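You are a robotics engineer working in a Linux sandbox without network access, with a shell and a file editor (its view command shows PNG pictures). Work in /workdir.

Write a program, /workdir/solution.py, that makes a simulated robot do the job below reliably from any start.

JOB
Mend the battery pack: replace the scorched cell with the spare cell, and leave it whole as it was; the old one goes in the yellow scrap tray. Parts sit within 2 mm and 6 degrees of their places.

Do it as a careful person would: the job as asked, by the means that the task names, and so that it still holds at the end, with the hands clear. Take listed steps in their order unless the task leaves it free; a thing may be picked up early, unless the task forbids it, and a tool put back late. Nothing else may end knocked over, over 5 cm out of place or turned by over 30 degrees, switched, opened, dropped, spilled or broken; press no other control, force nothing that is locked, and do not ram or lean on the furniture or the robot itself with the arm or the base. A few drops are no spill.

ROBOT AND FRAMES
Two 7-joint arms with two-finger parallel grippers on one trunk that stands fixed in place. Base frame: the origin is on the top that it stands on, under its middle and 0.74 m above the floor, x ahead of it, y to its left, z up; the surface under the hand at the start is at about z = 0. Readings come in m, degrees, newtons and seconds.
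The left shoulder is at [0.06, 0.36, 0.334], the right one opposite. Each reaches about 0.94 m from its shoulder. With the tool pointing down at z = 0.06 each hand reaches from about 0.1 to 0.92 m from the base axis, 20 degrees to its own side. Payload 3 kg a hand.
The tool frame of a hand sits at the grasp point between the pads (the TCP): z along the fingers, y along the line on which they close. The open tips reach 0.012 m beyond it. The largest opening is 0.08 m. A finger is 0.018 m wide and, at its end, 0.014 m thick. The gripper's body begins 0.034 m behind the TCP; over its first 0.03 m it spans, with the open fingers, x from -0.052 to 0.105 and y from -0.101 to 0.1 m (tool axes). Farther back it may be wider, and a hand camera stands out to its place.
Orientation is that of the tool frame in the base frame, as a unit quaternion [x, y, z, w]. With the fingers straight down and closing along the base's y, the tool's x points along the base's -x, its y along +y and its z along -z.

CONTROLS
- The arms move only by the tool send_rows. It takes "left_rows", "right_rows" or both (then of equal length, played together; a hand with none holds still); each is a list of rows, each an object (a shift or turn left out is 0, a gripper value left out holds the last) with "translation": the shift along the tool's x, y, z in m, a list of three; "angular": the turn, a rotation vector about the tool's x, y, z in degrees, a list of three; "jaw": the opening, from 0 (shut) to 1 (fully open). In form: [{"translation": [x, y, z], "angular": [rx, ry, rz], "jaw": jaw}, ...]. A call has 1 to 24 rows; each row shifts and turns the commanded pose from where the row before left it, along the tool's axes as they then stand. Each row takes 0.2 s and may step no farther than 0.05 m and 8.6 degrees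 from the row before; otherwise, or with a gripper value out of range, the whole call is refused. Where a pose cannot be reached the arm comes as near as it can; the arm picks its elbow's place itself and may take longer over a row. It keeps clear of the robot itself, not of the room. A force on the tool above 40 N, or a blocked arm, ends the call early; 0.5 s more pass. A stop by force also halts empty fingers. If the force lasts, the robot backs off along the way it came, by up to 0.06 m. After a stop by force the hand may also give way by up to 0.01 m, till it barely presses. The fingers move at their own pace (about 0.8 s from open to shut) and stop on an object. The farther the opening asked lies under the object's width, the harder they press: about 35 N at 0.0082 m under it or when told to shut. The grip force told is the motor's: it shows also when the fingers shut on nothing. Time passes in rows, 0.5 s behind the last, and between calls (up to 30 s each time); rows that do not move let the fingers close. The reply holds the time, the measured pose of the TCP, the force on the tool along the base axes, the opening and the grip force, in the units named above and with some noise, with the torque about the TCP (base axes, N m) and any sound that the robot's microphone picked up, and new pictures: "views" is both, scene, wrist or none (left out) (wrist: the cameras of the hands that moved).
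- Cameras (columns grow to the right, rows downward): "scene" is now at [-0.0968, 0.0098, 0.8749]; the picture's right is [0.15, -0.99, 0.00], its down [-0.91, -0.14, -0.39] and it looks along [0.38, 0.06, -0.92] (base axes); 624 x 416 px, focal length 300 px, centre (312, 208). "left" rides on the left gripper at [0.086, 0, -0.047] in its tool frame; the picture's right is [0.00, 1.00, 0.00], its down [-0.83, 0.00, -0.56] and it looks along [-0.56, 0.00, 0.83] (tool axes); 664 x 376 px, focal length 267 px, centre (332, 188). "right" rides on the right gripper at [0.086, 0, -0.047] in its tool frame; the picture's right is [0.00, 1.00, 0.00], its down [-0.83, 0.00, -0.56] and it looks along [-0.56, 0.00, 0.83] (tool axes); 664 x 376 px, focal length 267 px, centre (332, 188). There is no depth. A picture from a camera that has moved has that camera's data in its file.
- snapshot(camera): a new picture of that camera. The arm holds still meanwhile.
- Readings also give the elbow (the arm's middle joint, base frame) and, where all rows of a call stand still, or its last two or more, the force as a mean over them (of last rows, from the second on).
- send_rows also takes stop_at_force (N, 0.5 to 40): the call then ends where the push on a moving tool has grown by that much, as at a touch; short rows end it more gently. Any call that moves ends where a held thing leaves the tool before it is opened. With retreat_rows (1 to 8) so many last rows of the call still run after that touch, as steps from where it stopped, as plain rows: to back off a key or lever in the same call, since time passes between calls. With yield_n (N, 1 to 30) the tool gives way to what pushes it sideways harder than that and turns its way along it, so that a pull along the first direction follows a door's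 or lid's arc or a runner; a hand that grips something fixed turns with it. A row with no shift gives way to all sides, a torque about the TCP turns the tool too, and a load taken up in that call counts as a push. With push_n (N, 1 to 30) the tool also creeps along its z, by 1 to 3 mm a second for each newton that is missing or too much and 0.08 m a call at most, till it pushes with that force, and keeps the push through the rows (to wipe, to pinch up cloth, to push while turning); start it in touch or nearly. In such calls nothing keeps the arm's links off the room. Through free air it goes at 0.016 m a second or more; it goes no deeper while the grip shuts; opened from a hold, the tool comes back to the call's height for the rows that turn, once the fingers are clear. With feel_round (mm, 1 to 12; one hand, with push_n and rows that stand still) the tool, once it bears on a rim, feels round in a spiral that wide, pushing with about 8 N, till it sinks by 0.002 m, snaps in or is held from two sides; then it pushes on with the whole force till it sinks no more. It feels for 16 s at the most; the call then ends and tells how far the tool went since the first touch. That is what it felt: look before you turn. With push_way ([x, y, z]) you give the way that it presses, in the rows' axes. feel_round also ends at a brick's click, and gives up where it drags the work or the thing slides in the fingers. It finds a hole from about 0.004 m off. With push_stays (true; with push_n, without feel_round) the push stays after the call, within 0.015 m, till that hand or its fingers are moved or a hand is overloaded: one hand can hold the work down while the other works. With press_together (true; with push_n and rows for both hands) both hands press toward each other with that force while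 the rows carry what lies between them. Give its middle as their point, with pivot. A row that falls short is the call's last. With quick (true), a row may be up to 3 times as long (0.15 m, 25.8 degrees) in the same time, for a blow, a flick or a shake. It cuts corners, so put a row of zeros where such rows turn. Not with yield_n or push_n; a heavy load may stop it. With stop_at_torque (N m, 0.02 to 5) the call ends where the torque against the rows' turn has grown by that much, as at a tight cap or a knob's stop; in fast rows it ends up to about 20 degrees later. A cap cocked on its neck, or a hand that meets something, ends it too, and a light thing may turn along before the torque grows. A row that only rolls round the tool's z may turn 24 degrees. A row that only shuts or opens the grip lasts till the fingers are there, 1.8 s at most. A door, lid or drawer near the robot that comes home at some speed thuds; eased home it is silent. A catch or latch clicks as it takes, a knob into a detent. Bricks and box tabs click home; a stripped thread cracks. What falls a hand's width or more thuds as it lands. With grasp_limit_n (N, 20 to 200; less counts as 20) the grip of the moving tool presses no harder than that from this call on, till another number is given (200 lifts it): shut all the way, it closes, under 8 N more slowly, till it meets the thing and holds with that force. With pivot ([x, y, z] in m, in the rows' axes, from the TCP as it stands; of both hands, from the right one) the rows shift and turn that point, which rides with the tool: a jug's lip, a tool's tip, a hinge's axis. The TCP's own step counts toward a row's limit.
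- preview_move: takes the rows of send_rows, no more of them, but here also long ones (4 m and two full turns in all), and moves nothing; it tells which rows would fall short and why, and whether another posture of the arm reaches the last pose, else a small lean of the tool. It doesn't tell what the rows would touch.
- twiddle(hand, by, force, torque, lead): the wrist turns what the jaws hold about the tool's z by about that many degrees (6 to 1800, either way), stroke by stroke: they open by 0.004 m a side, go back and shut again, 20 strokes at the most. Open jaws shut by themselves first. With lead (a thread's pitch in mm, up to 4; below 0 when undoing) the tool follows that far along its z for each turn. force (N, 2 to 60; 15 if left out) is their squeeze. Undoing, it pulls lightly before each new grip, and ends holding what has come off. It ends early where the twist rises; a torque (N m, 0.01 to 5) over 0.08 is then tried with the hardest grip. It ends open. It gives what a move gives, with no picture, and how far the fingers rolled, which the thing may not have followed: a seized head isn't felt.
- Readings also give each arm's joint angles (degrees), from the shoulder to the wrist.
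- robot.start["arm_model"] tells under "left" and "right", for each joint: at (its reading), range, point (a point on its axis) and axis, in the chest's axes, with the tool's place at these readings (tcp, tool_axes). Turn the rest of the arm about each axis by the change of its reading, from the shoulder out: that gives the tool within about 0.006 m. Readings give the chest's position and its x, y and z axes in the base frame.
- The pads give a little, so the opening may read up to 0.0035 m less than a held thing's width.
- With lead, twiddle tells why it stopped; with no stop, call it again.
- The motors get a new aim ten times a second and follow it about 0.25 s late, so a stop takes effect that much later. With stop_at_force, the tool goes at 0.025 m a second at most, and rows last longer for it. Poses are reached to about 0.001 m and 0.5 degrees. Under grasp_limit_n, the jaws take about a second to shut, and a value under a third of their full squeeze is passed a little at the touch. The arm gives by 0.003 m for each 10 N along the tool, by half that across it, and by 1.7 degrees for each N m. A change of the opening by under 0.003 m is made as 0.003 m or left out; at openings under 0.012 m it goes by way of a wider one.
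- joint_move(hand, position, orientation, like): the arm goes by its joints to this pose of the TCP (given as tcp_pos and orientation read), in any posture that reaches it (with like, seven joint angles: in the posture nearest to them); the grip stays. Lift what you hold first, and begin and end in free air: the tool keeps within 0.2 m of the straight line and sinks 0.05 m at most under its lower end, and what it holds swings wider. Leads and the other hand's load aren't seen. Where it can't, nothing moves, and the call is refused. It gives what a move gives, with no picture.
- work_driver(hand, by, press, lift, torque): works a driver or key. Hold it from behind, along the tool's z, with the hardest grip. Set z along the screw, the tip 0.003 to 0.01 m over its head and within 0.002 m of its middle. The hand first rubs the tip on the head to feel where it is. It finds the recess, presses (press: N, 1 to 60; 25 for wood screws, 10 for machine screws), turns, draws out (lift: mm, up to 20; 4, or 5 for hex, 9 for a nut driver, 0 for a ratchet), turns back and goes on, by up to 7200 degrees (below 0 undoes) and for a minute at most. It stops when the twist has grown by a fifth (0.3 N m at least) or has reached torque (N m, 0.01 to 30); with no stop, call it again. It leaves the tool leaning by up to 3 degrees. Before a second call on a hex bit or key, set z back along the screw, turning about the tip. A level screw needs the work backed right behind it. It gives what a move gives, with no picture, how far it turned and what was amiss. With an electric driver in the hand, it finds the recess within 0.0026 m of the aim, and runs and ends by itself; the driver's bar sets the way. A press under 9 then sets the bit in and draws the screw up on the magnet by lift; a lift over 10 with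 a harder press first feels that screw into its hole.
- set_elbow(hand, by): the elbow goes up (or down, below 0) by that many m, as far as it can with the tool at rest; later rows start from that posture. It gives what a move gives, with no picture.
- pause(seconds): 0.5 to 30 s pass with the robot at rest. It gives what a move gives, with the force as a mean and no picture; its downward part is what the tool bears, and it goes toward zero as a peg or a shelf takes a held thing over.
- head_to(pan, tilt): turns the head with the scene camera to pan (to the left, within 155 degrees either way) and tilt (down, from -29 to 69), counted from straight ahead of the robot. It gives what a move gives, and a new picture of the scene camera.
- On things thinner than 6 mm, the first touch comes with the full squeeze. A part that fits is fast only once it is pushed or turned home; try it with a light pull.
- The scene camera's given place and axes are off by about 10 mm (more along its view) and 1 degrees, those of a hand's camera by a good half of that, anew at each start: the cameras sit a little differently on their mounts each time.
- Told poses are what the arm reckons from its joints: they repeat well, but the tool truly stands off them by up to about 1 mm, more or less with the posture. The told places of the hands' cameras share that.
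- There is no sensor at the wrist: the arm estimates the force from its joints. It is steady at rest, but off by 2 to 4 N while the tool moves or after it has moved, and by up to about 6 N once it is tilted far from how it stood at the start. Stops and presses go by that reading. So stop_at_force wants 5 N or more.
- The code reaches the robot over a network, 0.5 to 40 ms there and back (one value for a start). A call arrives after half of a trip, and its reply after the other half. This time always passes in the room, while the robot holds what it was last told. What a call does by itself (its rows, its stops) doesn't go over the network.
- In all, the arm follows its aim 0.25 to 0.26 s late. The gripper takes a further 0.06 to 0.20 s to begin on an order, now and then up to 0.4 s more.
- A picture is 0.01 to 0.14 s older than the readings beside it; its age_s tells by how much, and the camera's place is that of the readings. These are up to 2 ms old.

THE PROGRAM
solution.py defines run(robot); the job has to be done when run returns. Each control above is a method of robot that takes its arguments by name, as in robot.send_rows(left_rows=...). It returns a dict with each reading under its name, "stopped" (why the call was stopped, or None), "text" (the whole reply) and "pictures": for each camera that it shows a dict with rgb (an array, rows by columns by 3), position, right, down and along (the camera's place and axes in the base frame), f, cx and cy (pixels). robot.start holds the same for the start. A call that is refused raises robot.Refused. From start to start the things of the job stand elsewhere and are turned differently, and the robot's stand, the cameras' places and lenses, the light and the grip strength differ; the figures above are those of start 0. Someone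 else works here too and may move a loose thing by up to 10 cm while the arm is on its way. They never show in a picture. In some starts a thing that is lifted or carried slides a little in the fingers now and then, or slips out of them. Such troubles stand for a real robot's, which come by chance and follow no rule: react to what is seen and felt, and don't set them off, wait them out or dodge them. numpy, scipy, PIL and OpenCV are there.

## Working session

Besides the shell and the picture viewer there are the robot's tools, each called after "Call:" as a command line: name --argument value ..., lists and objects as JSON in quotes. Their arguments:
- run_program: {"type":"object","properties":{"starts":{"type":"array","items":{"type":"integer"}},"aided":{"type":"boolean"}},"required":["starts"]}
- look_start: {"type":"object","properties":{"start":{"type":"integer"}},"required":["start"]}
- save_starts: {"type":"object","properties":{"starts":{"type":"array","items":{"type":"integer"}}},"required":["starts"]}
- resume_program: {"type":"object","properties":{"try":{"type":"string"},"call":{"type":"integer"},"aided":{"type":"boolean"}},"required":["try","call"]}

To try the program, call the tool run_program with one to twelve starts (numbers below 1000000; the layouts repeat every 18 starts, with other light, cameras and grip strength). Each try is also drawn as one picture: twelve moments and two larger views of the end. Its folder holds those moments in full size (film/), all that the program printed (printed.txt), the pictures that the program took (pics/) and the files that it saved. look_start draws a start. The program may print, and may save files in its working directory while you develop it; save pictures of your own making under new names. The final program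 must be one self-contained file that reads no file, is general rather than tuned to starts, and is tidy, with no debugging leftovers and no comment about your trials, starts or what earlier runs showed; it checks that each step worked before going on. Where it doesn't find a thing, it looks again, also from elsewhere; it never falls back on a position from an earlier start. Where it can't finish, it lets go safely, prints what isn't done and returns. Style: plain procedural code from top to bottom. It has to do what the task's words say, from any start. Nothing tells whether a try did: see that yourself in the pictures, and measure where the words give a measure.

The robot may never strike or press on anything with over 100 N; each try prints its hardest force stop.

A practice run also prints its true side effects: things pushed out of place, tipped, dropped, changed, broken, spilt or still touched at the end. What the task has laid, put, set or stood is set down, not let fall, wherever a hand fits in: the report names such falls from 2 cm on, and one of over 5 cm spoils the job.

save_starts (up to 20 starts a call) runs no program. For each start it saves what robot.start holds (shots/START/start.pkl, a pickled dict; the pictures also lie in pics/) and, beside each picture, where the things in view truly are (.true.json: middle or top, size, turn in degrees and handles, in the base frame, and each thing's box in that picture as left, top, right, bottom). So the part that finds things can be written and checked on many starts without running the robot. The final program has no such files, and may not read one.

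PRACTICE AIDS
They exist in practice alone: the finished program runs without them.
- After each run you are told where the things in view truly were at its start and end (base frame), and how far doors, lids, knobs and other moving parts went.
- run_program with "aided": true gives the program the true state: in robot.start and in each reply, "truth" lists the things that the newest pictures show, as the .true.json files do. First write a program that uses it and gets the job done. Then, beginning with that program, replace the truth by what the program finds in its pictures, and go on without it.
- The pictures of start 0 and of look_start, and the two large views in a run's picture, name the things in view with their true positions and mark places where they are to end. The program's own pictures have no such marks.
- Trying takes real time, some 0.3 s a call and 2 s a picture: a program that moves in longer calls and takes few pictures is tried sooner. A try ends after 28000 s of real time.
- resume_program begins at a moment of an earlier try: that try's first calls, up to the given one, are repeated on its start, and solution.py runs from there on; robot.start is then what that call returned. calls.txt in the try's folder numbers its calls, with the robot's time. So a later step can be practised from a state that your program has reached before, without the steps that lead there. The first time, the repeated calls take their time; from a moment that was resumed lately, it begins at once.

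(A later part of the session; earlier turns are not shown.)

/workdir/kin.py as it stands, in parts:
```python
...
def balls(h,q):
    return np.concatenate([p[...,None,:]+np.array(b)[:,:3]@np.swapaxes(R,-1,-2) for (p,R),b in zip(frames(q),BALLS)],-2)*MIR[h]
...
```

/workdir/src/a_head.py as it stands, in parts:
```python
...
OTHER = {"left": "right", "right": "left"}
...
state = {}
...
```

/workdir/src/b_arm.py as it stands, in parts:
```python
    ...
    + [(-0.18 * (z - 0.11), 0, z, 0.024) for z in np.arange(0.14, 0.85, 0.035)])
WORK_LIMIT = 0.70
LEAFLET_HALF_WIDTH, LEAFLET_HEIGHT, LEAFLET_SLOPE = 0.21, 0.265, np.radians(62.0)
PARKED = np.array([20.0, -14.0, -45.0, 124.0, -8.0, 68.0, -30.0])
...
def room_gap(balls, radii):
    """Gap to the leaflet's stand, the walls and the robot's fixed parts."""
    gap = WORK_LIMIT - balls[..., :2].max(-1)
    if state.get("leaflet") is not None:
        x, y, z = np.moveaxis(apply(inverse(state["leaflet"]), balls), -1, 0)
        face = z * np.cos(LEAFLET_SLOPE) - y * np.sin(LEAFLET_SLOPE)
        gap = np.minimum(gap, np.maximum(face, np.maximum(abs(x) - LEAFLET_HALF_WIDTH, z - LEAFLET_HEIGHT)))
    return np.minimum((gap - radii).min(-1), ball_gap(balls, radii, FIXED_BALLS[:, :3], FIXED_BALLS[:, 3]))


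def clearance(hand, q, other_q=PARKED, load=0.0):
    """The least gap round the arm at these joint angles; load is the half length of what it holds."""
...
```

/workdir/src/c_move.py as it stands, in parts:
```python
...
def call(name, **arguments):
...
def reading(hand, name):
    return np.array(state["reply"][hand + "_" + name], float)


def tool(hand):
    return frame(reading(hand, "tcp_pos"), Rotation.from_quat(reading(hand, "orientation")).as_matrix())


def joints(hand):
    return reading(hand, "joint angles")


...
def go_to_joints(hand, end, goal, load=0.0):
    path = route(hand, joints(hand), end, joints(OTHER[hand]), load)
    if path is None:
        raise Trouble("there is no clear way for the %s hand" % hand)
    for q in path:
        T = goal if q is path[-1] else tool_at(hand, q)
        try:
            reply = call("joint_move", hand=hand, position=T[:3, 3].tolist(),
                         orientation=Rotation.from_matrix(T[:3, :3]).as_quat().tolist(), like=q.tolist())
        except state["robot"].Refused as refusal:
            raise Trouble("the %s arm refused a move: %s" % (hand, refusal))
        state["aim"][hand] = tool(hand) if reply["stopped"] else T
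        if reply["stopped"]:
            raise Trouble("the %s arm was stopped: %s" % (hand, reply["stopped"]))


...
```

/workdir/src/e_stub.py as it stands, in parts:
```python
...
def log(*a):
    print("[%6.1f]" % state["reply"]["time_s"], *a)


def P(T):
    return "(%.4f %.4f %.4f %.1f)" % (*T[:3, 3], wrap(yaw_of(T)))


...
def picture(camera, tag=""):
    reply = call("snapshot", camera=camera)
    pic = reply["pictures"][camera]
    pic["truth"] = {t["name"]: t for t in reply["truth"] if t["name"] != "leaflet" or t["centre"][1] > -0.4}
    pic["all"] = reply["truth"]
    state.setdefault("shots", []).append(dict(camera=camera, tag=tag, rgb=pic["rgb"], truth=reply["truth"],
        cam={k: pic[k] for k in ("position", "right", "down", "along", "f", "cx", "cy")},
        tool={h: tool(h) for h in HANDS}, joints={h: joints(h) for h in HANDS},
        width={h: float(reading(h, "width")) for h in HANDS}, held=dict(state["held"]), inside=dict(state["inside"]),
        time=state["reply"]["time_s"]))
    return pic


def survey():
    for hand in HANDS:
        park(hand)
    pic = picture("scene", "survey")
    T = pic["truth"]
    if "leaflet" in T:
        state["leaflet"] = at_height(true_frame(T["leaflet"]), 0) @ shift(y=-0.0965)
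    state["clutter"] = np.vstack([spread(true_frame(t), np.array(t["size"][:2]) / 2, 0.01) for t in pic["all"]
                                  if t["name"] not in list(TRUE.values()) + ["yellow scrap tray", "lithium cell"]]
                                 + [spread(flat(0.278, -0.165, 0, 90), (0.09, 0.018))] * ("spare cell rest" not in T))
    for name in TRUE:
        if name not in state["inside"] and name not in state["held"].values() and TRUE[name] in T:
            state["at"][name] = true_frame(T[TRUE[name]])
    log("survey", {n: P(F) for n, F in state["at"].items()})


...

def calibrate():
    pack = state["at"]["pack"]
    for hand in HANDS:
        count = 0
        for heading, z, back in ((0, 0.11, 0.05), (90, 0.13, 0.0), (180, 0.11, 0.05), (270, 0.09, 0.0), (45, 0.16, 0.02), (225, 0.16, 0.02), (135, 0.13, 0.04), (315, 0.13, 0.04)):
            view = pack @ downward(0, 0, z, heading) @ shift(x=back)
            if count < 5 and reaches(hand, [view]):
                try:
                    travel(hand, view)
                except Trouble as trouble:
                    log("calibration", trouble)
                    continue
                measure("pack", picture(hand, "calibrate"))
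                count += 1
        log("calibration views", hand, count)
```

Call:
run_program --starts '[0]' --aided true

```text
start 0: the program ran to its end; ended at 231 s after 163 calls; force stops 1, the hardest at 40 N; side effects: none; picture: runs/012_start0/film.png
truly, at the start (base frame, m): battery pack shell middle [0.283, 0.005, 0.016], turned -53.0 degrees; spare cell middle [0.214, -0.267, 0.009], turned 174.0 degrees; pack cover middle [0.283, 0.005, 0.02], turned -53.0 degrees; scrap top [0.285, 0.25, 0.004], turned -52.0 degrees; leaflet middle [0.532, 0.058, 0.133], turned -91.0 degrees; spare cell rest middle [0.278, -0.165, 0.003], turned -90.0 degrees; yellow scrap tray middle [0.285, 0.25, 0.013], turned -52.0 degrees
truly, at the end (base frame, m): battery pack shell middle [0.282, 0.005, 0.016], turned -53.0 degrees; pack cover middle [0.282, 0.005, 0.02], turned -53.0 degrees; scorched cell middle [0.283, 0.248, 0.013], turned -52.0 degrees; scrap top [0.285, 0.25, 0.004], turned -52.0 degrees; leaflet middle [0.567, -0.8, 0.133], turned -90.0 degrees; wheel holder middle [0.318, -0.645, 0.005], turned -90.0 degrees; cell rest middle [0.268, -0.57, 0.003], turned -90.0 degrees
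] 
[ 145.9] set down scorched (0.2850 0.2503 0.0229 -52.0) goal (0.2851 0.2499 0.0220 -52.0) [ 1.3 -0.5 -1. ] None
[ 148.7] STEP put_spare_in
[ 148.7] move in spare left (0.0000 0.0000 0.0155 0.0) 0.014
[ 162.4] grip left spare 0.0169 34.7 [-0.2  0.1  2.2] (0.2137 -0.2671 0.0163 174.2)
[ 167.9] in hand spare (0.0015 0.0004 0.0163 -0.1) was (0.0003 0.0001 0.0163 0.2) tilt 1 [0.04, 0.059] 
[ 169.7] in hand spare (0.0015 -0.0000 0.0162 0.0) was (0.0015 0.0000 0.0163 0.2) tilt 1 [0.04, 0.058] 
[ 176.1] put in spare (0.2825 0.0035 0.0215 -53.0) goal (0.2829 0.0038 0.0213 -52.8) [-0.9  0.5  3.2] None False
[ 179.0] check spare (0.0006 0.0008 -0.0005 0.0) tilt 9 [0.002, 0.022]
[ 179.0] STEP put_board_on
[ 179.0] move in board left (0.0000 0.0000 0.0132 0.0) 0.014
[ 186.3] grip left board 0.0139 34.8 [-0.4  1.2  1.9] (0.1899 -0.0402 0.0143 -73.2)
[ 189.8] in hand board (0.0002 -0.0000 0.0141 0.0) was (0.0002 -0.0002 0.0138 -0.2) tilt 0 [0.04, 0.047] 
[ 191.6] in hand board (0.0009 0.0003 0.0141 -0.1) was (0.0002 0.0000 0.0141 -0.2) tilt 0 [0.039, 0.047] 
[ 196.9] put in board (0.2830 0.0048 0.0366 -53.1) goal (0.2825 0.0043 0.0356 -53.2) [-0.7  0.4  2.2] None False
[ 199.3] check board (0.0006 0.0008 0.0000 0.0) tilt 0 [0.021, 0.028]
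[ 199.3] STEP put_cover_on
[ 199.3] move in cover left (0.0000 0.0000 0.0170 0.0) 0.014
[ 207.6] grip left cover 0.0336 34.6 [-0.3  0.2  2.9] (0.3696 0.0202 0.0178 -53.1)
[ 211.7] in hand cover (-0.0002 -0.0001 0.0173 -0.1) was (-0.0004 -0.0002 0.0173 -0.1) tilt 0 [0.039, 0.062] 
[ 213.4] in hand cover (-0.0005 0.0001 0.0175 -0.2) was (-0.0002 -0.0000 0.0173 -0.1) tilt 0 [0.039, 0.062] 
[ 217.7] put in cover (0.2822 0.0049 0.0271 -53.1) goal (0.2817 0.0054 0.0260 -53.1) [-1.5  0.   3.9] None False
[ 218.7] press (0.2817 0.0053 0.0271 -53.1) [ 0.3 -0.4  7.2] []
[ 219.6] press (0.2819 0.0051 0.0270 -53.1) [-2.   1.5 10.7] []
[ 220.5] press (0.2821 0.0048 0.0270 -53.1) [-2.3  2.3 13.3] []
[ 221.5] press (0.2822 0.0047 0.0270 -53.1) [-0.4  1.5 15.2] []
[ 222.4] press (0.2821 0.0047 0.0269 -53.1) [-1.1  2.7 18. ] []
[ 223.3] press (0.2822 0.0046 0.0269 -53.1) [-1.2  3.  20.6] []
[ 224.2]    >> send_rows heard: snap
[ 224.2] press (0.2821 0.0051 0.0258 -53.1) [-1.5  4.6 20.4] ['heard: snap']
[ 228.0] check cover (0.0000 0.0000 0.0000 0.0) tilt 0 [0.008, 0.031]
[ 228.0] STEP put_pack_back
[ 230.7] survey {'pack': '(0.2820 0.0050 0.0005 -53.0)', 'tray': '(0.2850 0.2500 0.0000 -52.0)', 'scorched': '(0.2830 0.2480 0.0040 -52.0)'}
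[ 230.7] DONE
```

```bash
cd /workdir; head -50 runs/012_start0/printed.txt | cut -c1-230; ls runs/012_start0
```

```text
[   6.3] survey {'pack': '(0.2830 0.0050 0.0005 -53.0)', 'spare': '(0.2140 -0.2670 0.0000 174.0)', 'tray': '(0.2850 0.2500 0.0000 -52.0)'}
[  25.2] calibration views left 5
[  47.4] calibration views right 5
[  47.4] STEP take_cover_off
[  47.4] pull right (0.1200 0.0000 0.0220 -180.0) (-0.0150 0.0000 0.0250 0.0) 0.014
[  60.5] grip right pack 0.0336 34.8 [0.3 0.4 0.9] (0.3557 -0.0908 0.0222 127.0)
[  62.0]    >> joint_move stopped (left hand): the force on the tool passed its limit at 40 N (the readings are from after the stop); the commanded pose is now the measured one
[  62.0] TROUBLE the left arm was stopped: stopped (left hand): the force on the tool passed its limit at 40 N (the readings are from after the stop); the commanded pose is now the measured one
[  70.0] survey {'pack': '(0.2830 0.0050 0.0005 -53.0)', 'spare': '(0.2140 -0.2670 0.0000 174.0)', 'tray': '(0.2850 0.2500 0.0000 -52.0)'}
[  70.0] STEP take_cover_off
[  70.0] pull right (0.1200 0.0000 0.0220 -180.0) (-0.0150 0.0000 0.0250 0.0) 0.014
[  80.0] grip right pack 0.0336 35.5 [-1.4  1.4 -1.2] (0.3546 -0.0909 0.0225 126.9)
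[  86.8] grip left pack 0.0336 35.3 [0.2 1.4 2.1] (0.2736 0.0175 0.0251 -52.9)
[  87.8] pulling (0.2734 0.0174 0.0269 -53.0) [ 0.6  1.  -3. ] [-0.1  0.2  1.2] False
[  89.4]    >> send_rows heard: pop
[  89.4] pulling (0.2724 0.0174 0.0311 -53.0) [-0.6  1.  -2.2] [-1.3  0.1  4.6] True
[  98.7] in hand cover (-0.0154 -0.0003 0.0176 0.0) was (-0.0150 0.0008 0.0166 0.1) tilt 0 [0.04, 0.063] 
[ 103.2] set down cover (0.3605 0.0324 0.0179 -52.9) goal (0.3607 0.0323 0.0176 -52.9) [-0.4  0.4  3.1] None
[ 106.1] STEP take_board_off
[ 106.1] move board left (0.0000 0.0000 0.0132 0.0) to (0.1900 -0.0400 0.0000 -73.0) 0.014
[ 113.1] grip left board 0.0139 35.8 [-1.   1.1  1.2] (0.2821 0.0051 0.0353 -53.0)
[ 115.6] in hand board (-0.0001 0.0003 0.0142 -0.2) was (-0.0000 0.0001 0.0138 0.0) tilt 0 [0.04, 0.047] 
[ 120.1] set down board (0.1901 -0.0400 0.0149 -73.2) goal (0.1900 -0.0399 0.0142 -73.0) [-0.5  1.7  1.5] None
[ 123.3] STEP scrap_old_cell
[ 124.5] scorched at 0.0
[ 124.5] scrap right (0.0000 0.0000 0.0178 0.0) (0.2850 0.2500 0.0040 -52.0) 0.014
[ 136.6] grip right scorched 0.0167 34.6 [ 0.   1.1 -3. ] (0.2821 0.0054 0.0216 -53.0)
[ 140.8] in hand scorched (-0.0003 0.0002 0.0180 -0.1) was (-0.0003 0.0003 0.0181 0.0) tilt 5 [0.039, 0.058] 
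[ 141.6] in hand scorched (0.0001 0.0003 0.0180 -0.1) was (-0.0003 -0.0000 0.0180 0.0) tilt 5 [0.039, 0.058] 
[ 145.9] set down scorched (0.2850 0.2503 0.0229 -52.0) goal (0.2851 0.2499 0.0220 -52.0) [ 1.3 -0.5 -1. ] None
[ 148.7] STEP put_spare_in
[ 148.7] move in spare left (0.0000 0.0000 0.0155 0.0) 0.014
[ 162.4] grip left spare 0.0169 34.7 [-0.2  0.1  2.2] (0.2137 -0.2671 0.0163 174.2)
[ 167.9] in hand spare (0.0015 0.0004 0.0163 -0.1) was (0.0003 0.0001 0.0163 0.2) tilt 1 [0.04, 0.059] 
[ 169.7] in hand spare (0.0015 -0.0000 0.0162 0.0) was (0.0015 0.0000 0.0163 0.2) tilt 1 [0.04, 0.058] 
[ 176.1] put in spare (0.2825 0.0035 0.0215 -53.0) goal (0.2829 0.0038 0.0213 -52.8) [-0.9  0.5  3.2] None False
[ 179.0] check spare (0.0006 0.0008 -0.0005 0.0) tilt 9 [0.002, 0.022]
[ 179.0] STEP put_board_on
[ 179.0] move in board left (0.0000 0.0000 0.0132 0.0) 0.014
[ 186.3] grip left board 0.0139 34.8 [-0.4  1.2  1.9] (0.1899 -0.0402 0.0143 -73.2)
[ 189.8] in hand board (0.0002 -0.0000 0.0141 0.0) was (0.0002 -0.0002 0.0138 -0.2) tilt 0 [0.04, 0.047] 
[ 191.6] in hand board (0.0009 0.0003 0.0141 -0.1) was (0.0002 0.0000 0.0141 -0.2) tilt 0 [0.039, 0.047] 
[ 196.9] put in board (0.2830 0.0048 0.0366 -53.1) goal (0.2825 0.0043 0.0356 -53.2) [-0.7  0.4  2.2] None False
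[ 199.3] check board (0.0006 0.0008 0.0000 0.0) tilt 0 [0.021, 0.028]
[ 199.3] STEP put_cover_on
[ 199.3] move in cover left (0.0000 0.0000 0.0170 0.0) 0.014
[ 207.6] grip left cover 0.0336 34.6 [-0.3  0.2  2.9] (0.3696 0.0202 0.0178 -53.1)
[ 211.7] in hand cover (-0.0002 -0.0001 0.0173 -0.1) was (-0.0004 -0.0002 0.0173 -0.1) tilt 0 [0.039, 0.062] 
[ 213.4] in hand cover (-0.0005 0.0001 0.0175 -0.2) was (-0.0002 -0.0000 0.0173 -0.1) tilt 0 [0.039, 0.062] 
[ 217.7] put in cover (0.2822 0.0049 0.0271 -53.1) goal (0.2817 0.0054 0.0260 -53.1) [-1.5  0.   3.9] None False
calls.txt
film
film.png
pics
printed.txt
shots.pkl
solution.py
```

View /workdir/runs/012_start0/film.png

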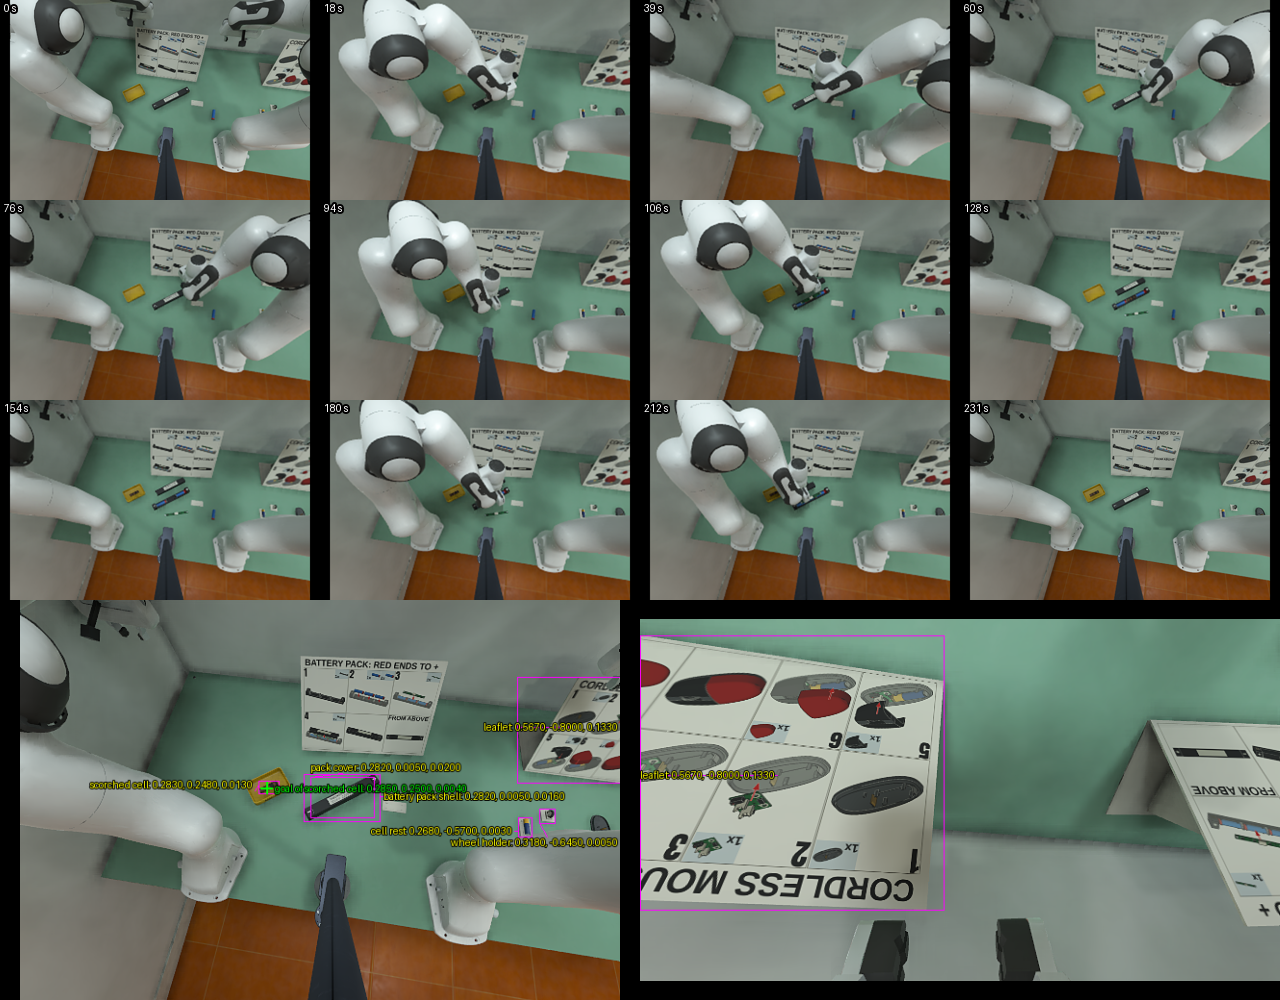

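```bash
cd /workdir; sed -n 36,62p runs/012_start0/calls.txt | cut -c1-330; ls runs/012_start0/film; ls -la runs/012_start0/shots.pkl; ls runs/012_start0/pics | wc -l; df -h /workdir | tail -1
```

```text
36 63.9 s send_rows
37 65.8 s send_rows
38 67.3 s joint_move
39 70.0 s joint_move
40 70.0 s snapshot
41 71.1 s send_rows
42 72.8 s send_rows
43 74.8 s joint_move
44 74.8 s snapshot
45 76.2 s send_rows
46 78.9 s send_rows
47 80.0 s send_rows
48 82.2 s joint_move
49 82.2 s snapshot
50 83.2 s send_rows
51 85.7 s send_rows
52 86.8 s send_rows
53 87.8 s send_rows
54 89.4 s send_rows
55 90.4 s send_rows
56 92.3 s send_rows
57 94.3 s joint_move
58 96.2 s send_rows
59 98.7 s send_rows
60 98.8 s snapshot
61 99.5 s send_rows
62 103.2 s send_rows
00_0s.png
01_18s.png
02_39s.png
03_60s.png
04_76s.png
05_94s.png
06_106s.png
07_128s.png
08_154s.png
09_180s.png
10_212s.png
11_231s.png
-rw-r--r-- 1 agent agent 27893836 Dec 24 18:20 runs/012_start0/shots.pkl
80
/dev/vda        252G  1.6G   80G   2% /
```

```bash
cd /workdir/src; python3 - <<'EOF'
s=open('c_move.py').read()
s=s.replace('''        try:
            reply = call("joint_move"''','''        before, t0 = joints(hand), state["reply"]["time_s"]  # DEBUG
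        try:
            reply = call("joint_move"''')
s=s.replace('''        state["aim"][hand] = tool(hand) if reply["stopped"] else T
''','''        if reply["stopped"] or abs(joints(hand) - q).max() > 8 or state.get("verbose"):  # DEBUG
            log("jm", hand, "from", before.round(), "like", q.round(), "got", joints(hand).round(), P(tool(hand)), "other", joints(OTHER[hand]).round(), reading(hand, "force"), "gap %.3f" % clearance(hand, joints(hand), joints(OTHER[hand])), "%.1f s" % (reply["time_s"] - t0))  # DEBUG
        state["aim"][hand] = tool(hand) if reply["stopped"] else T
''')
open('c_move.py','w').write(s)
s=open('f_job.py').read()
s=s.replace('''        calibrate()
''','''        state["verbose"] = True
        calibrate()
''')
s=s.replace('''                    step()
''','''                    step()
                    return
''')
open('/tmp/f.py','w').write(s)
EOF
cat a_head.py b_arm.py c_move.py d_plan.py e_stub.py /tmp/f.py > ../solution.py
```

```text
(no output)
```

Call:
run_program --starts '[0]' --aided true

```text
start 0: the program ran to its end; ended at 124 s after 78 calls; force stops 2, the hardest at 52 N; side effects: none; picture: runs/013_start0/film.png
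truly, at the start (base frame, m): battery pack shell middle [0.283, 0.005, 0.016], turned -53.0 degrees; spare cell middle [0.214, -0.267, 0.009], turned 174.0 degrees; pack cover middle [0.283, 0.005, 0.02], turned -53.0 degrees; scrap top [0.285, 0.25, 0.004], turned -52.0 degrees; leaflet middle [0.532, 0.058, 0.133], turned -91.0 degrees; spare cell rest middle [0.278, -0.165, 0.003], turned -90.0 degrees; yellow scrap tray middle [0.285, 0.25, 0.013], turned -52.0 degrees
truly, at the end (base frame, m): battery pack shell middle [0.281, 0.004, 0.016], turned -53.0 degrees; lithium cell middle [0.237, 0.061, 0.012], turned -53.0 degrees; spare cell middle [0.214, -0.267, 0.009], turned 174.0 degrees; lithium cell middle [0.324, -0.054, 0.012], turned -53.0 degrees; protection board middle [0.281, 0.003, 0.025], turned -53.0 degrees; pack cover middle [0.37, 0.019, 0.012], turned -53.0 degrees; scorched cell middle [0.281, 0.004, 0.012], turned -53.0 degrees; scrap top [0.285, 0.25, 0.004], turned -52.0 degrees; leaflet middle [0.556, 0.009, 0.133], turned -85.0 degrees; spare cell rest middle [0.278, -0.165, 0.003], turned -90.0 degrees; yellow scrap tray middle [0.285, 0.25, 0.013], turned -52.0 degrees; leaflet middle [0.567, -0.8, 0.133], turned -90.0 degrees; wheel holder middle [0.318, -0.645, 0.005], turned -90.0 degrees; cell rest middle [0.268, -0.57, 0.003], turned -90.0 degrees
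 left from [ 19. -14. -44. 124.  -8.  68. -30.] like [ 58.  12.  -0. 155.   0.  14.   5.] got [ 37.   1. -17. 140.  -5.  40. -10.] (0.5121 0.1977 0.1984 -34.1) other [ 42.  20.  -0. 153.  -3.   7. -82.] [0.5 1.1 0.1] gap 0.112 1.6 s
[  81.1] TROUBLE the left arm was stopped: stopped (left hand): the force on the tool passed its limit at 40 N (the readings are from after the stop); the commanded pose is now the measured one
[  86.3] jm left from [ 37.   1. -17. 140.  -5.  40. -10.] like [ 20. -14. -45. 124.  -8.  68. -30.] got [ 18. -14. -43. 124.  -7.  68. -31.] (0.4969 0.5868 0.3661 -9.2) other [ 41.   8.   1. 156.  -2.  17. -83.] [-0.5 -0.4  0.5] gap 0.001 1.6 s
[  88.3] jm right from [ 41.   8.   1. 156.  -2.  17. -83.] like [ 20. -14. -45. 124.  -8.  68. -30.] got [ 18. -14. -43. 124.  -7.  68. -31.] (0.4969 -0.5883 0.3659 9.0) other [ 18. -14. -43. 124.  -7.  68. -31.] [ 1.9  0.9 -2.1] gap 0.148 2.0 s
[  88.3] survey {'pack': '(0.2820 0.0040 0.0005 -53.0)', 'spare': '(0.2140 -0.2670 0.0000 174.0)', 'tray': '(0.2850 0.2500 0.0000 -52.0)'}
[  88.3] STEP take_cover_off
[  88.3] pull right (0.1200 0.0000 0.0220 -180.0) (-0.0150 0.0000 0.0250 0.0) 0.014
[  92.5] jm right from [ 18. -13. -43. 124.  -7.  68. -31.] like [ 42.   7.   0. 156.  -0.  16. -85.] got [ 40.   7.   2. 156.  -1.  16. -84.] (0.3545 -0.0919 0.0851 126.9) other [ 18. -14. -43. 124.  -7.  68. -31.] [ 1.3  1.8 -1.2] gap 0.201 2.0 s
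[  97.7] grip right pack 0.0336 34.6 [ 0.2 -1.2  0. ] (0.3545 -0.0921 0.0225 127.0)
[  99.7] jm left from [ 18. -14. -43. 124.  -7.  68. -31.] like [ 58.  12.   0. 154.  -0.  14.   5.] got [ 58.  12.   0. 154.  -0.  14.   6.] (0.2728 0.0156 0.0651 -52.7) other [ 42.  20.   0. 154.  -4.   6. -82.] [0.4 1.6 0.2] gap 0.022 2.0 s
[ 105.3] grip left pack 0.0336 35.0 [-0.2  1.7  1.7] (0.2722 0.0164 0.0251 -53.2)
[ 106.2] pulling (0.2719 0.0165 0.0269 -53.2) [ 0.   1.6 -4.7] [ 0.3 -2.3  1.1] False
[ 107.1]    >> send_rows heard: pop
[ 107.1] pulling (0.2721 0.0154 0.0320 -53.2) [-2.1  2.9  0.6] [ 3.2 -3.9 -1.9] True
[ 113.4] jm right from [ 39.   7.   3. 156.  -1.  16. -84.] like [ 20. -14. -45. 124.  -8.  68. -30.] got [ 18. -14. -43. 124.  -8.  68. -30.] (0.4982 -0.5863 0.3651 9.2) other [ 58.  19.   0. 153.  -0.   8.   5.] [ 1.6  0.4 -1.4] gap 0.146 2.8 s
[ 117.0] in hand cover (-0.0158 -0.0005 0.0169 -0.3) was (-0.0152 0.0004 0.0166 -0.2) tilt 0 [0.039, 0.063] 
[ 121.4] set down cover (0.3607 0.0324 0.0178 -53.2) goal (0.3605 0.0326 0.0169 -53.2) [0.3 2.8 1.4] None
```

```bash
cd /workdir; python3 - <<'EOF'
import json,glob
for i in range(18):
    S={}
    for f in glob.glob(f'shots/{i}/pics/*.true.json'):
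        for t in json.load(open(f))['things']:
            c=t.get('centre',t.get('top'))
            if c[1]<-0.4 or c[1]>0.4: S[t['name']]=(c[:2],t['size'],t['yaw'])
    print(i,S)
EOF
```

```text
0 {}
1 {}
2 {}
3 {}
4 {}
5 {}
6 {}
7 {}
8 {}
9 {}
10 {}
11 {}
12 {}
13 {}
14 {}
15 {}
16 {}
17 {}
```

```bash
cd /workdir/src; python3 - <<'EOF'
s=open('e_stub.py').read()
s=s.replace('''    T = pic["truth"]
    if "leaflet" in T:''','''    T = pic["truth"]
    if not state["at"]:
        T = {**{t["name"]: t for t in state["robot"].start["truth"] if t["name"] != "leaflet" or t["centre"][1] > -0.4}, **T}
        state["fixed"] = {n: T[n] for n in ("leaflet", "spare cell rest") if n in T}
    T = {**state["fixed"], **T}
    pic["all"] = list(pic["all"]) + list(state["fixed"].values())
    if "leaflet" in T:''')
s=s.replace('rgb=pic["rgb"], ','')
open('e_stub.py','w').write(s)
s=open('b_arm.py').read()
s=s.replace('''    gap = WORK_LIMIT - balls[..., :2].max(-1)
''','''    gap = np.minimum(WORK_LIMIT - balls[..., :2].max(-1), np.linalg.norm(np.clip((balls - NEXT_BENCH) * [-1, 1, 1], 0, None), axis=-1))
''')
s=s.replace("WORK_LIMIT = 0.70\n","WORK_LIMIT = 0.71\nNEXT_BENCH = np.array([0.4, -0.52, 0.28])\n")
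open('b_arm.py','w').write(s)
EOF
cat a_head.py b_arm.py c_move.py d_plan.py e_stub.py f_job.py > ../solution.py; cd ..; rm runs/01[23]_start0/shots.pkl
```

```text
(no output)
```

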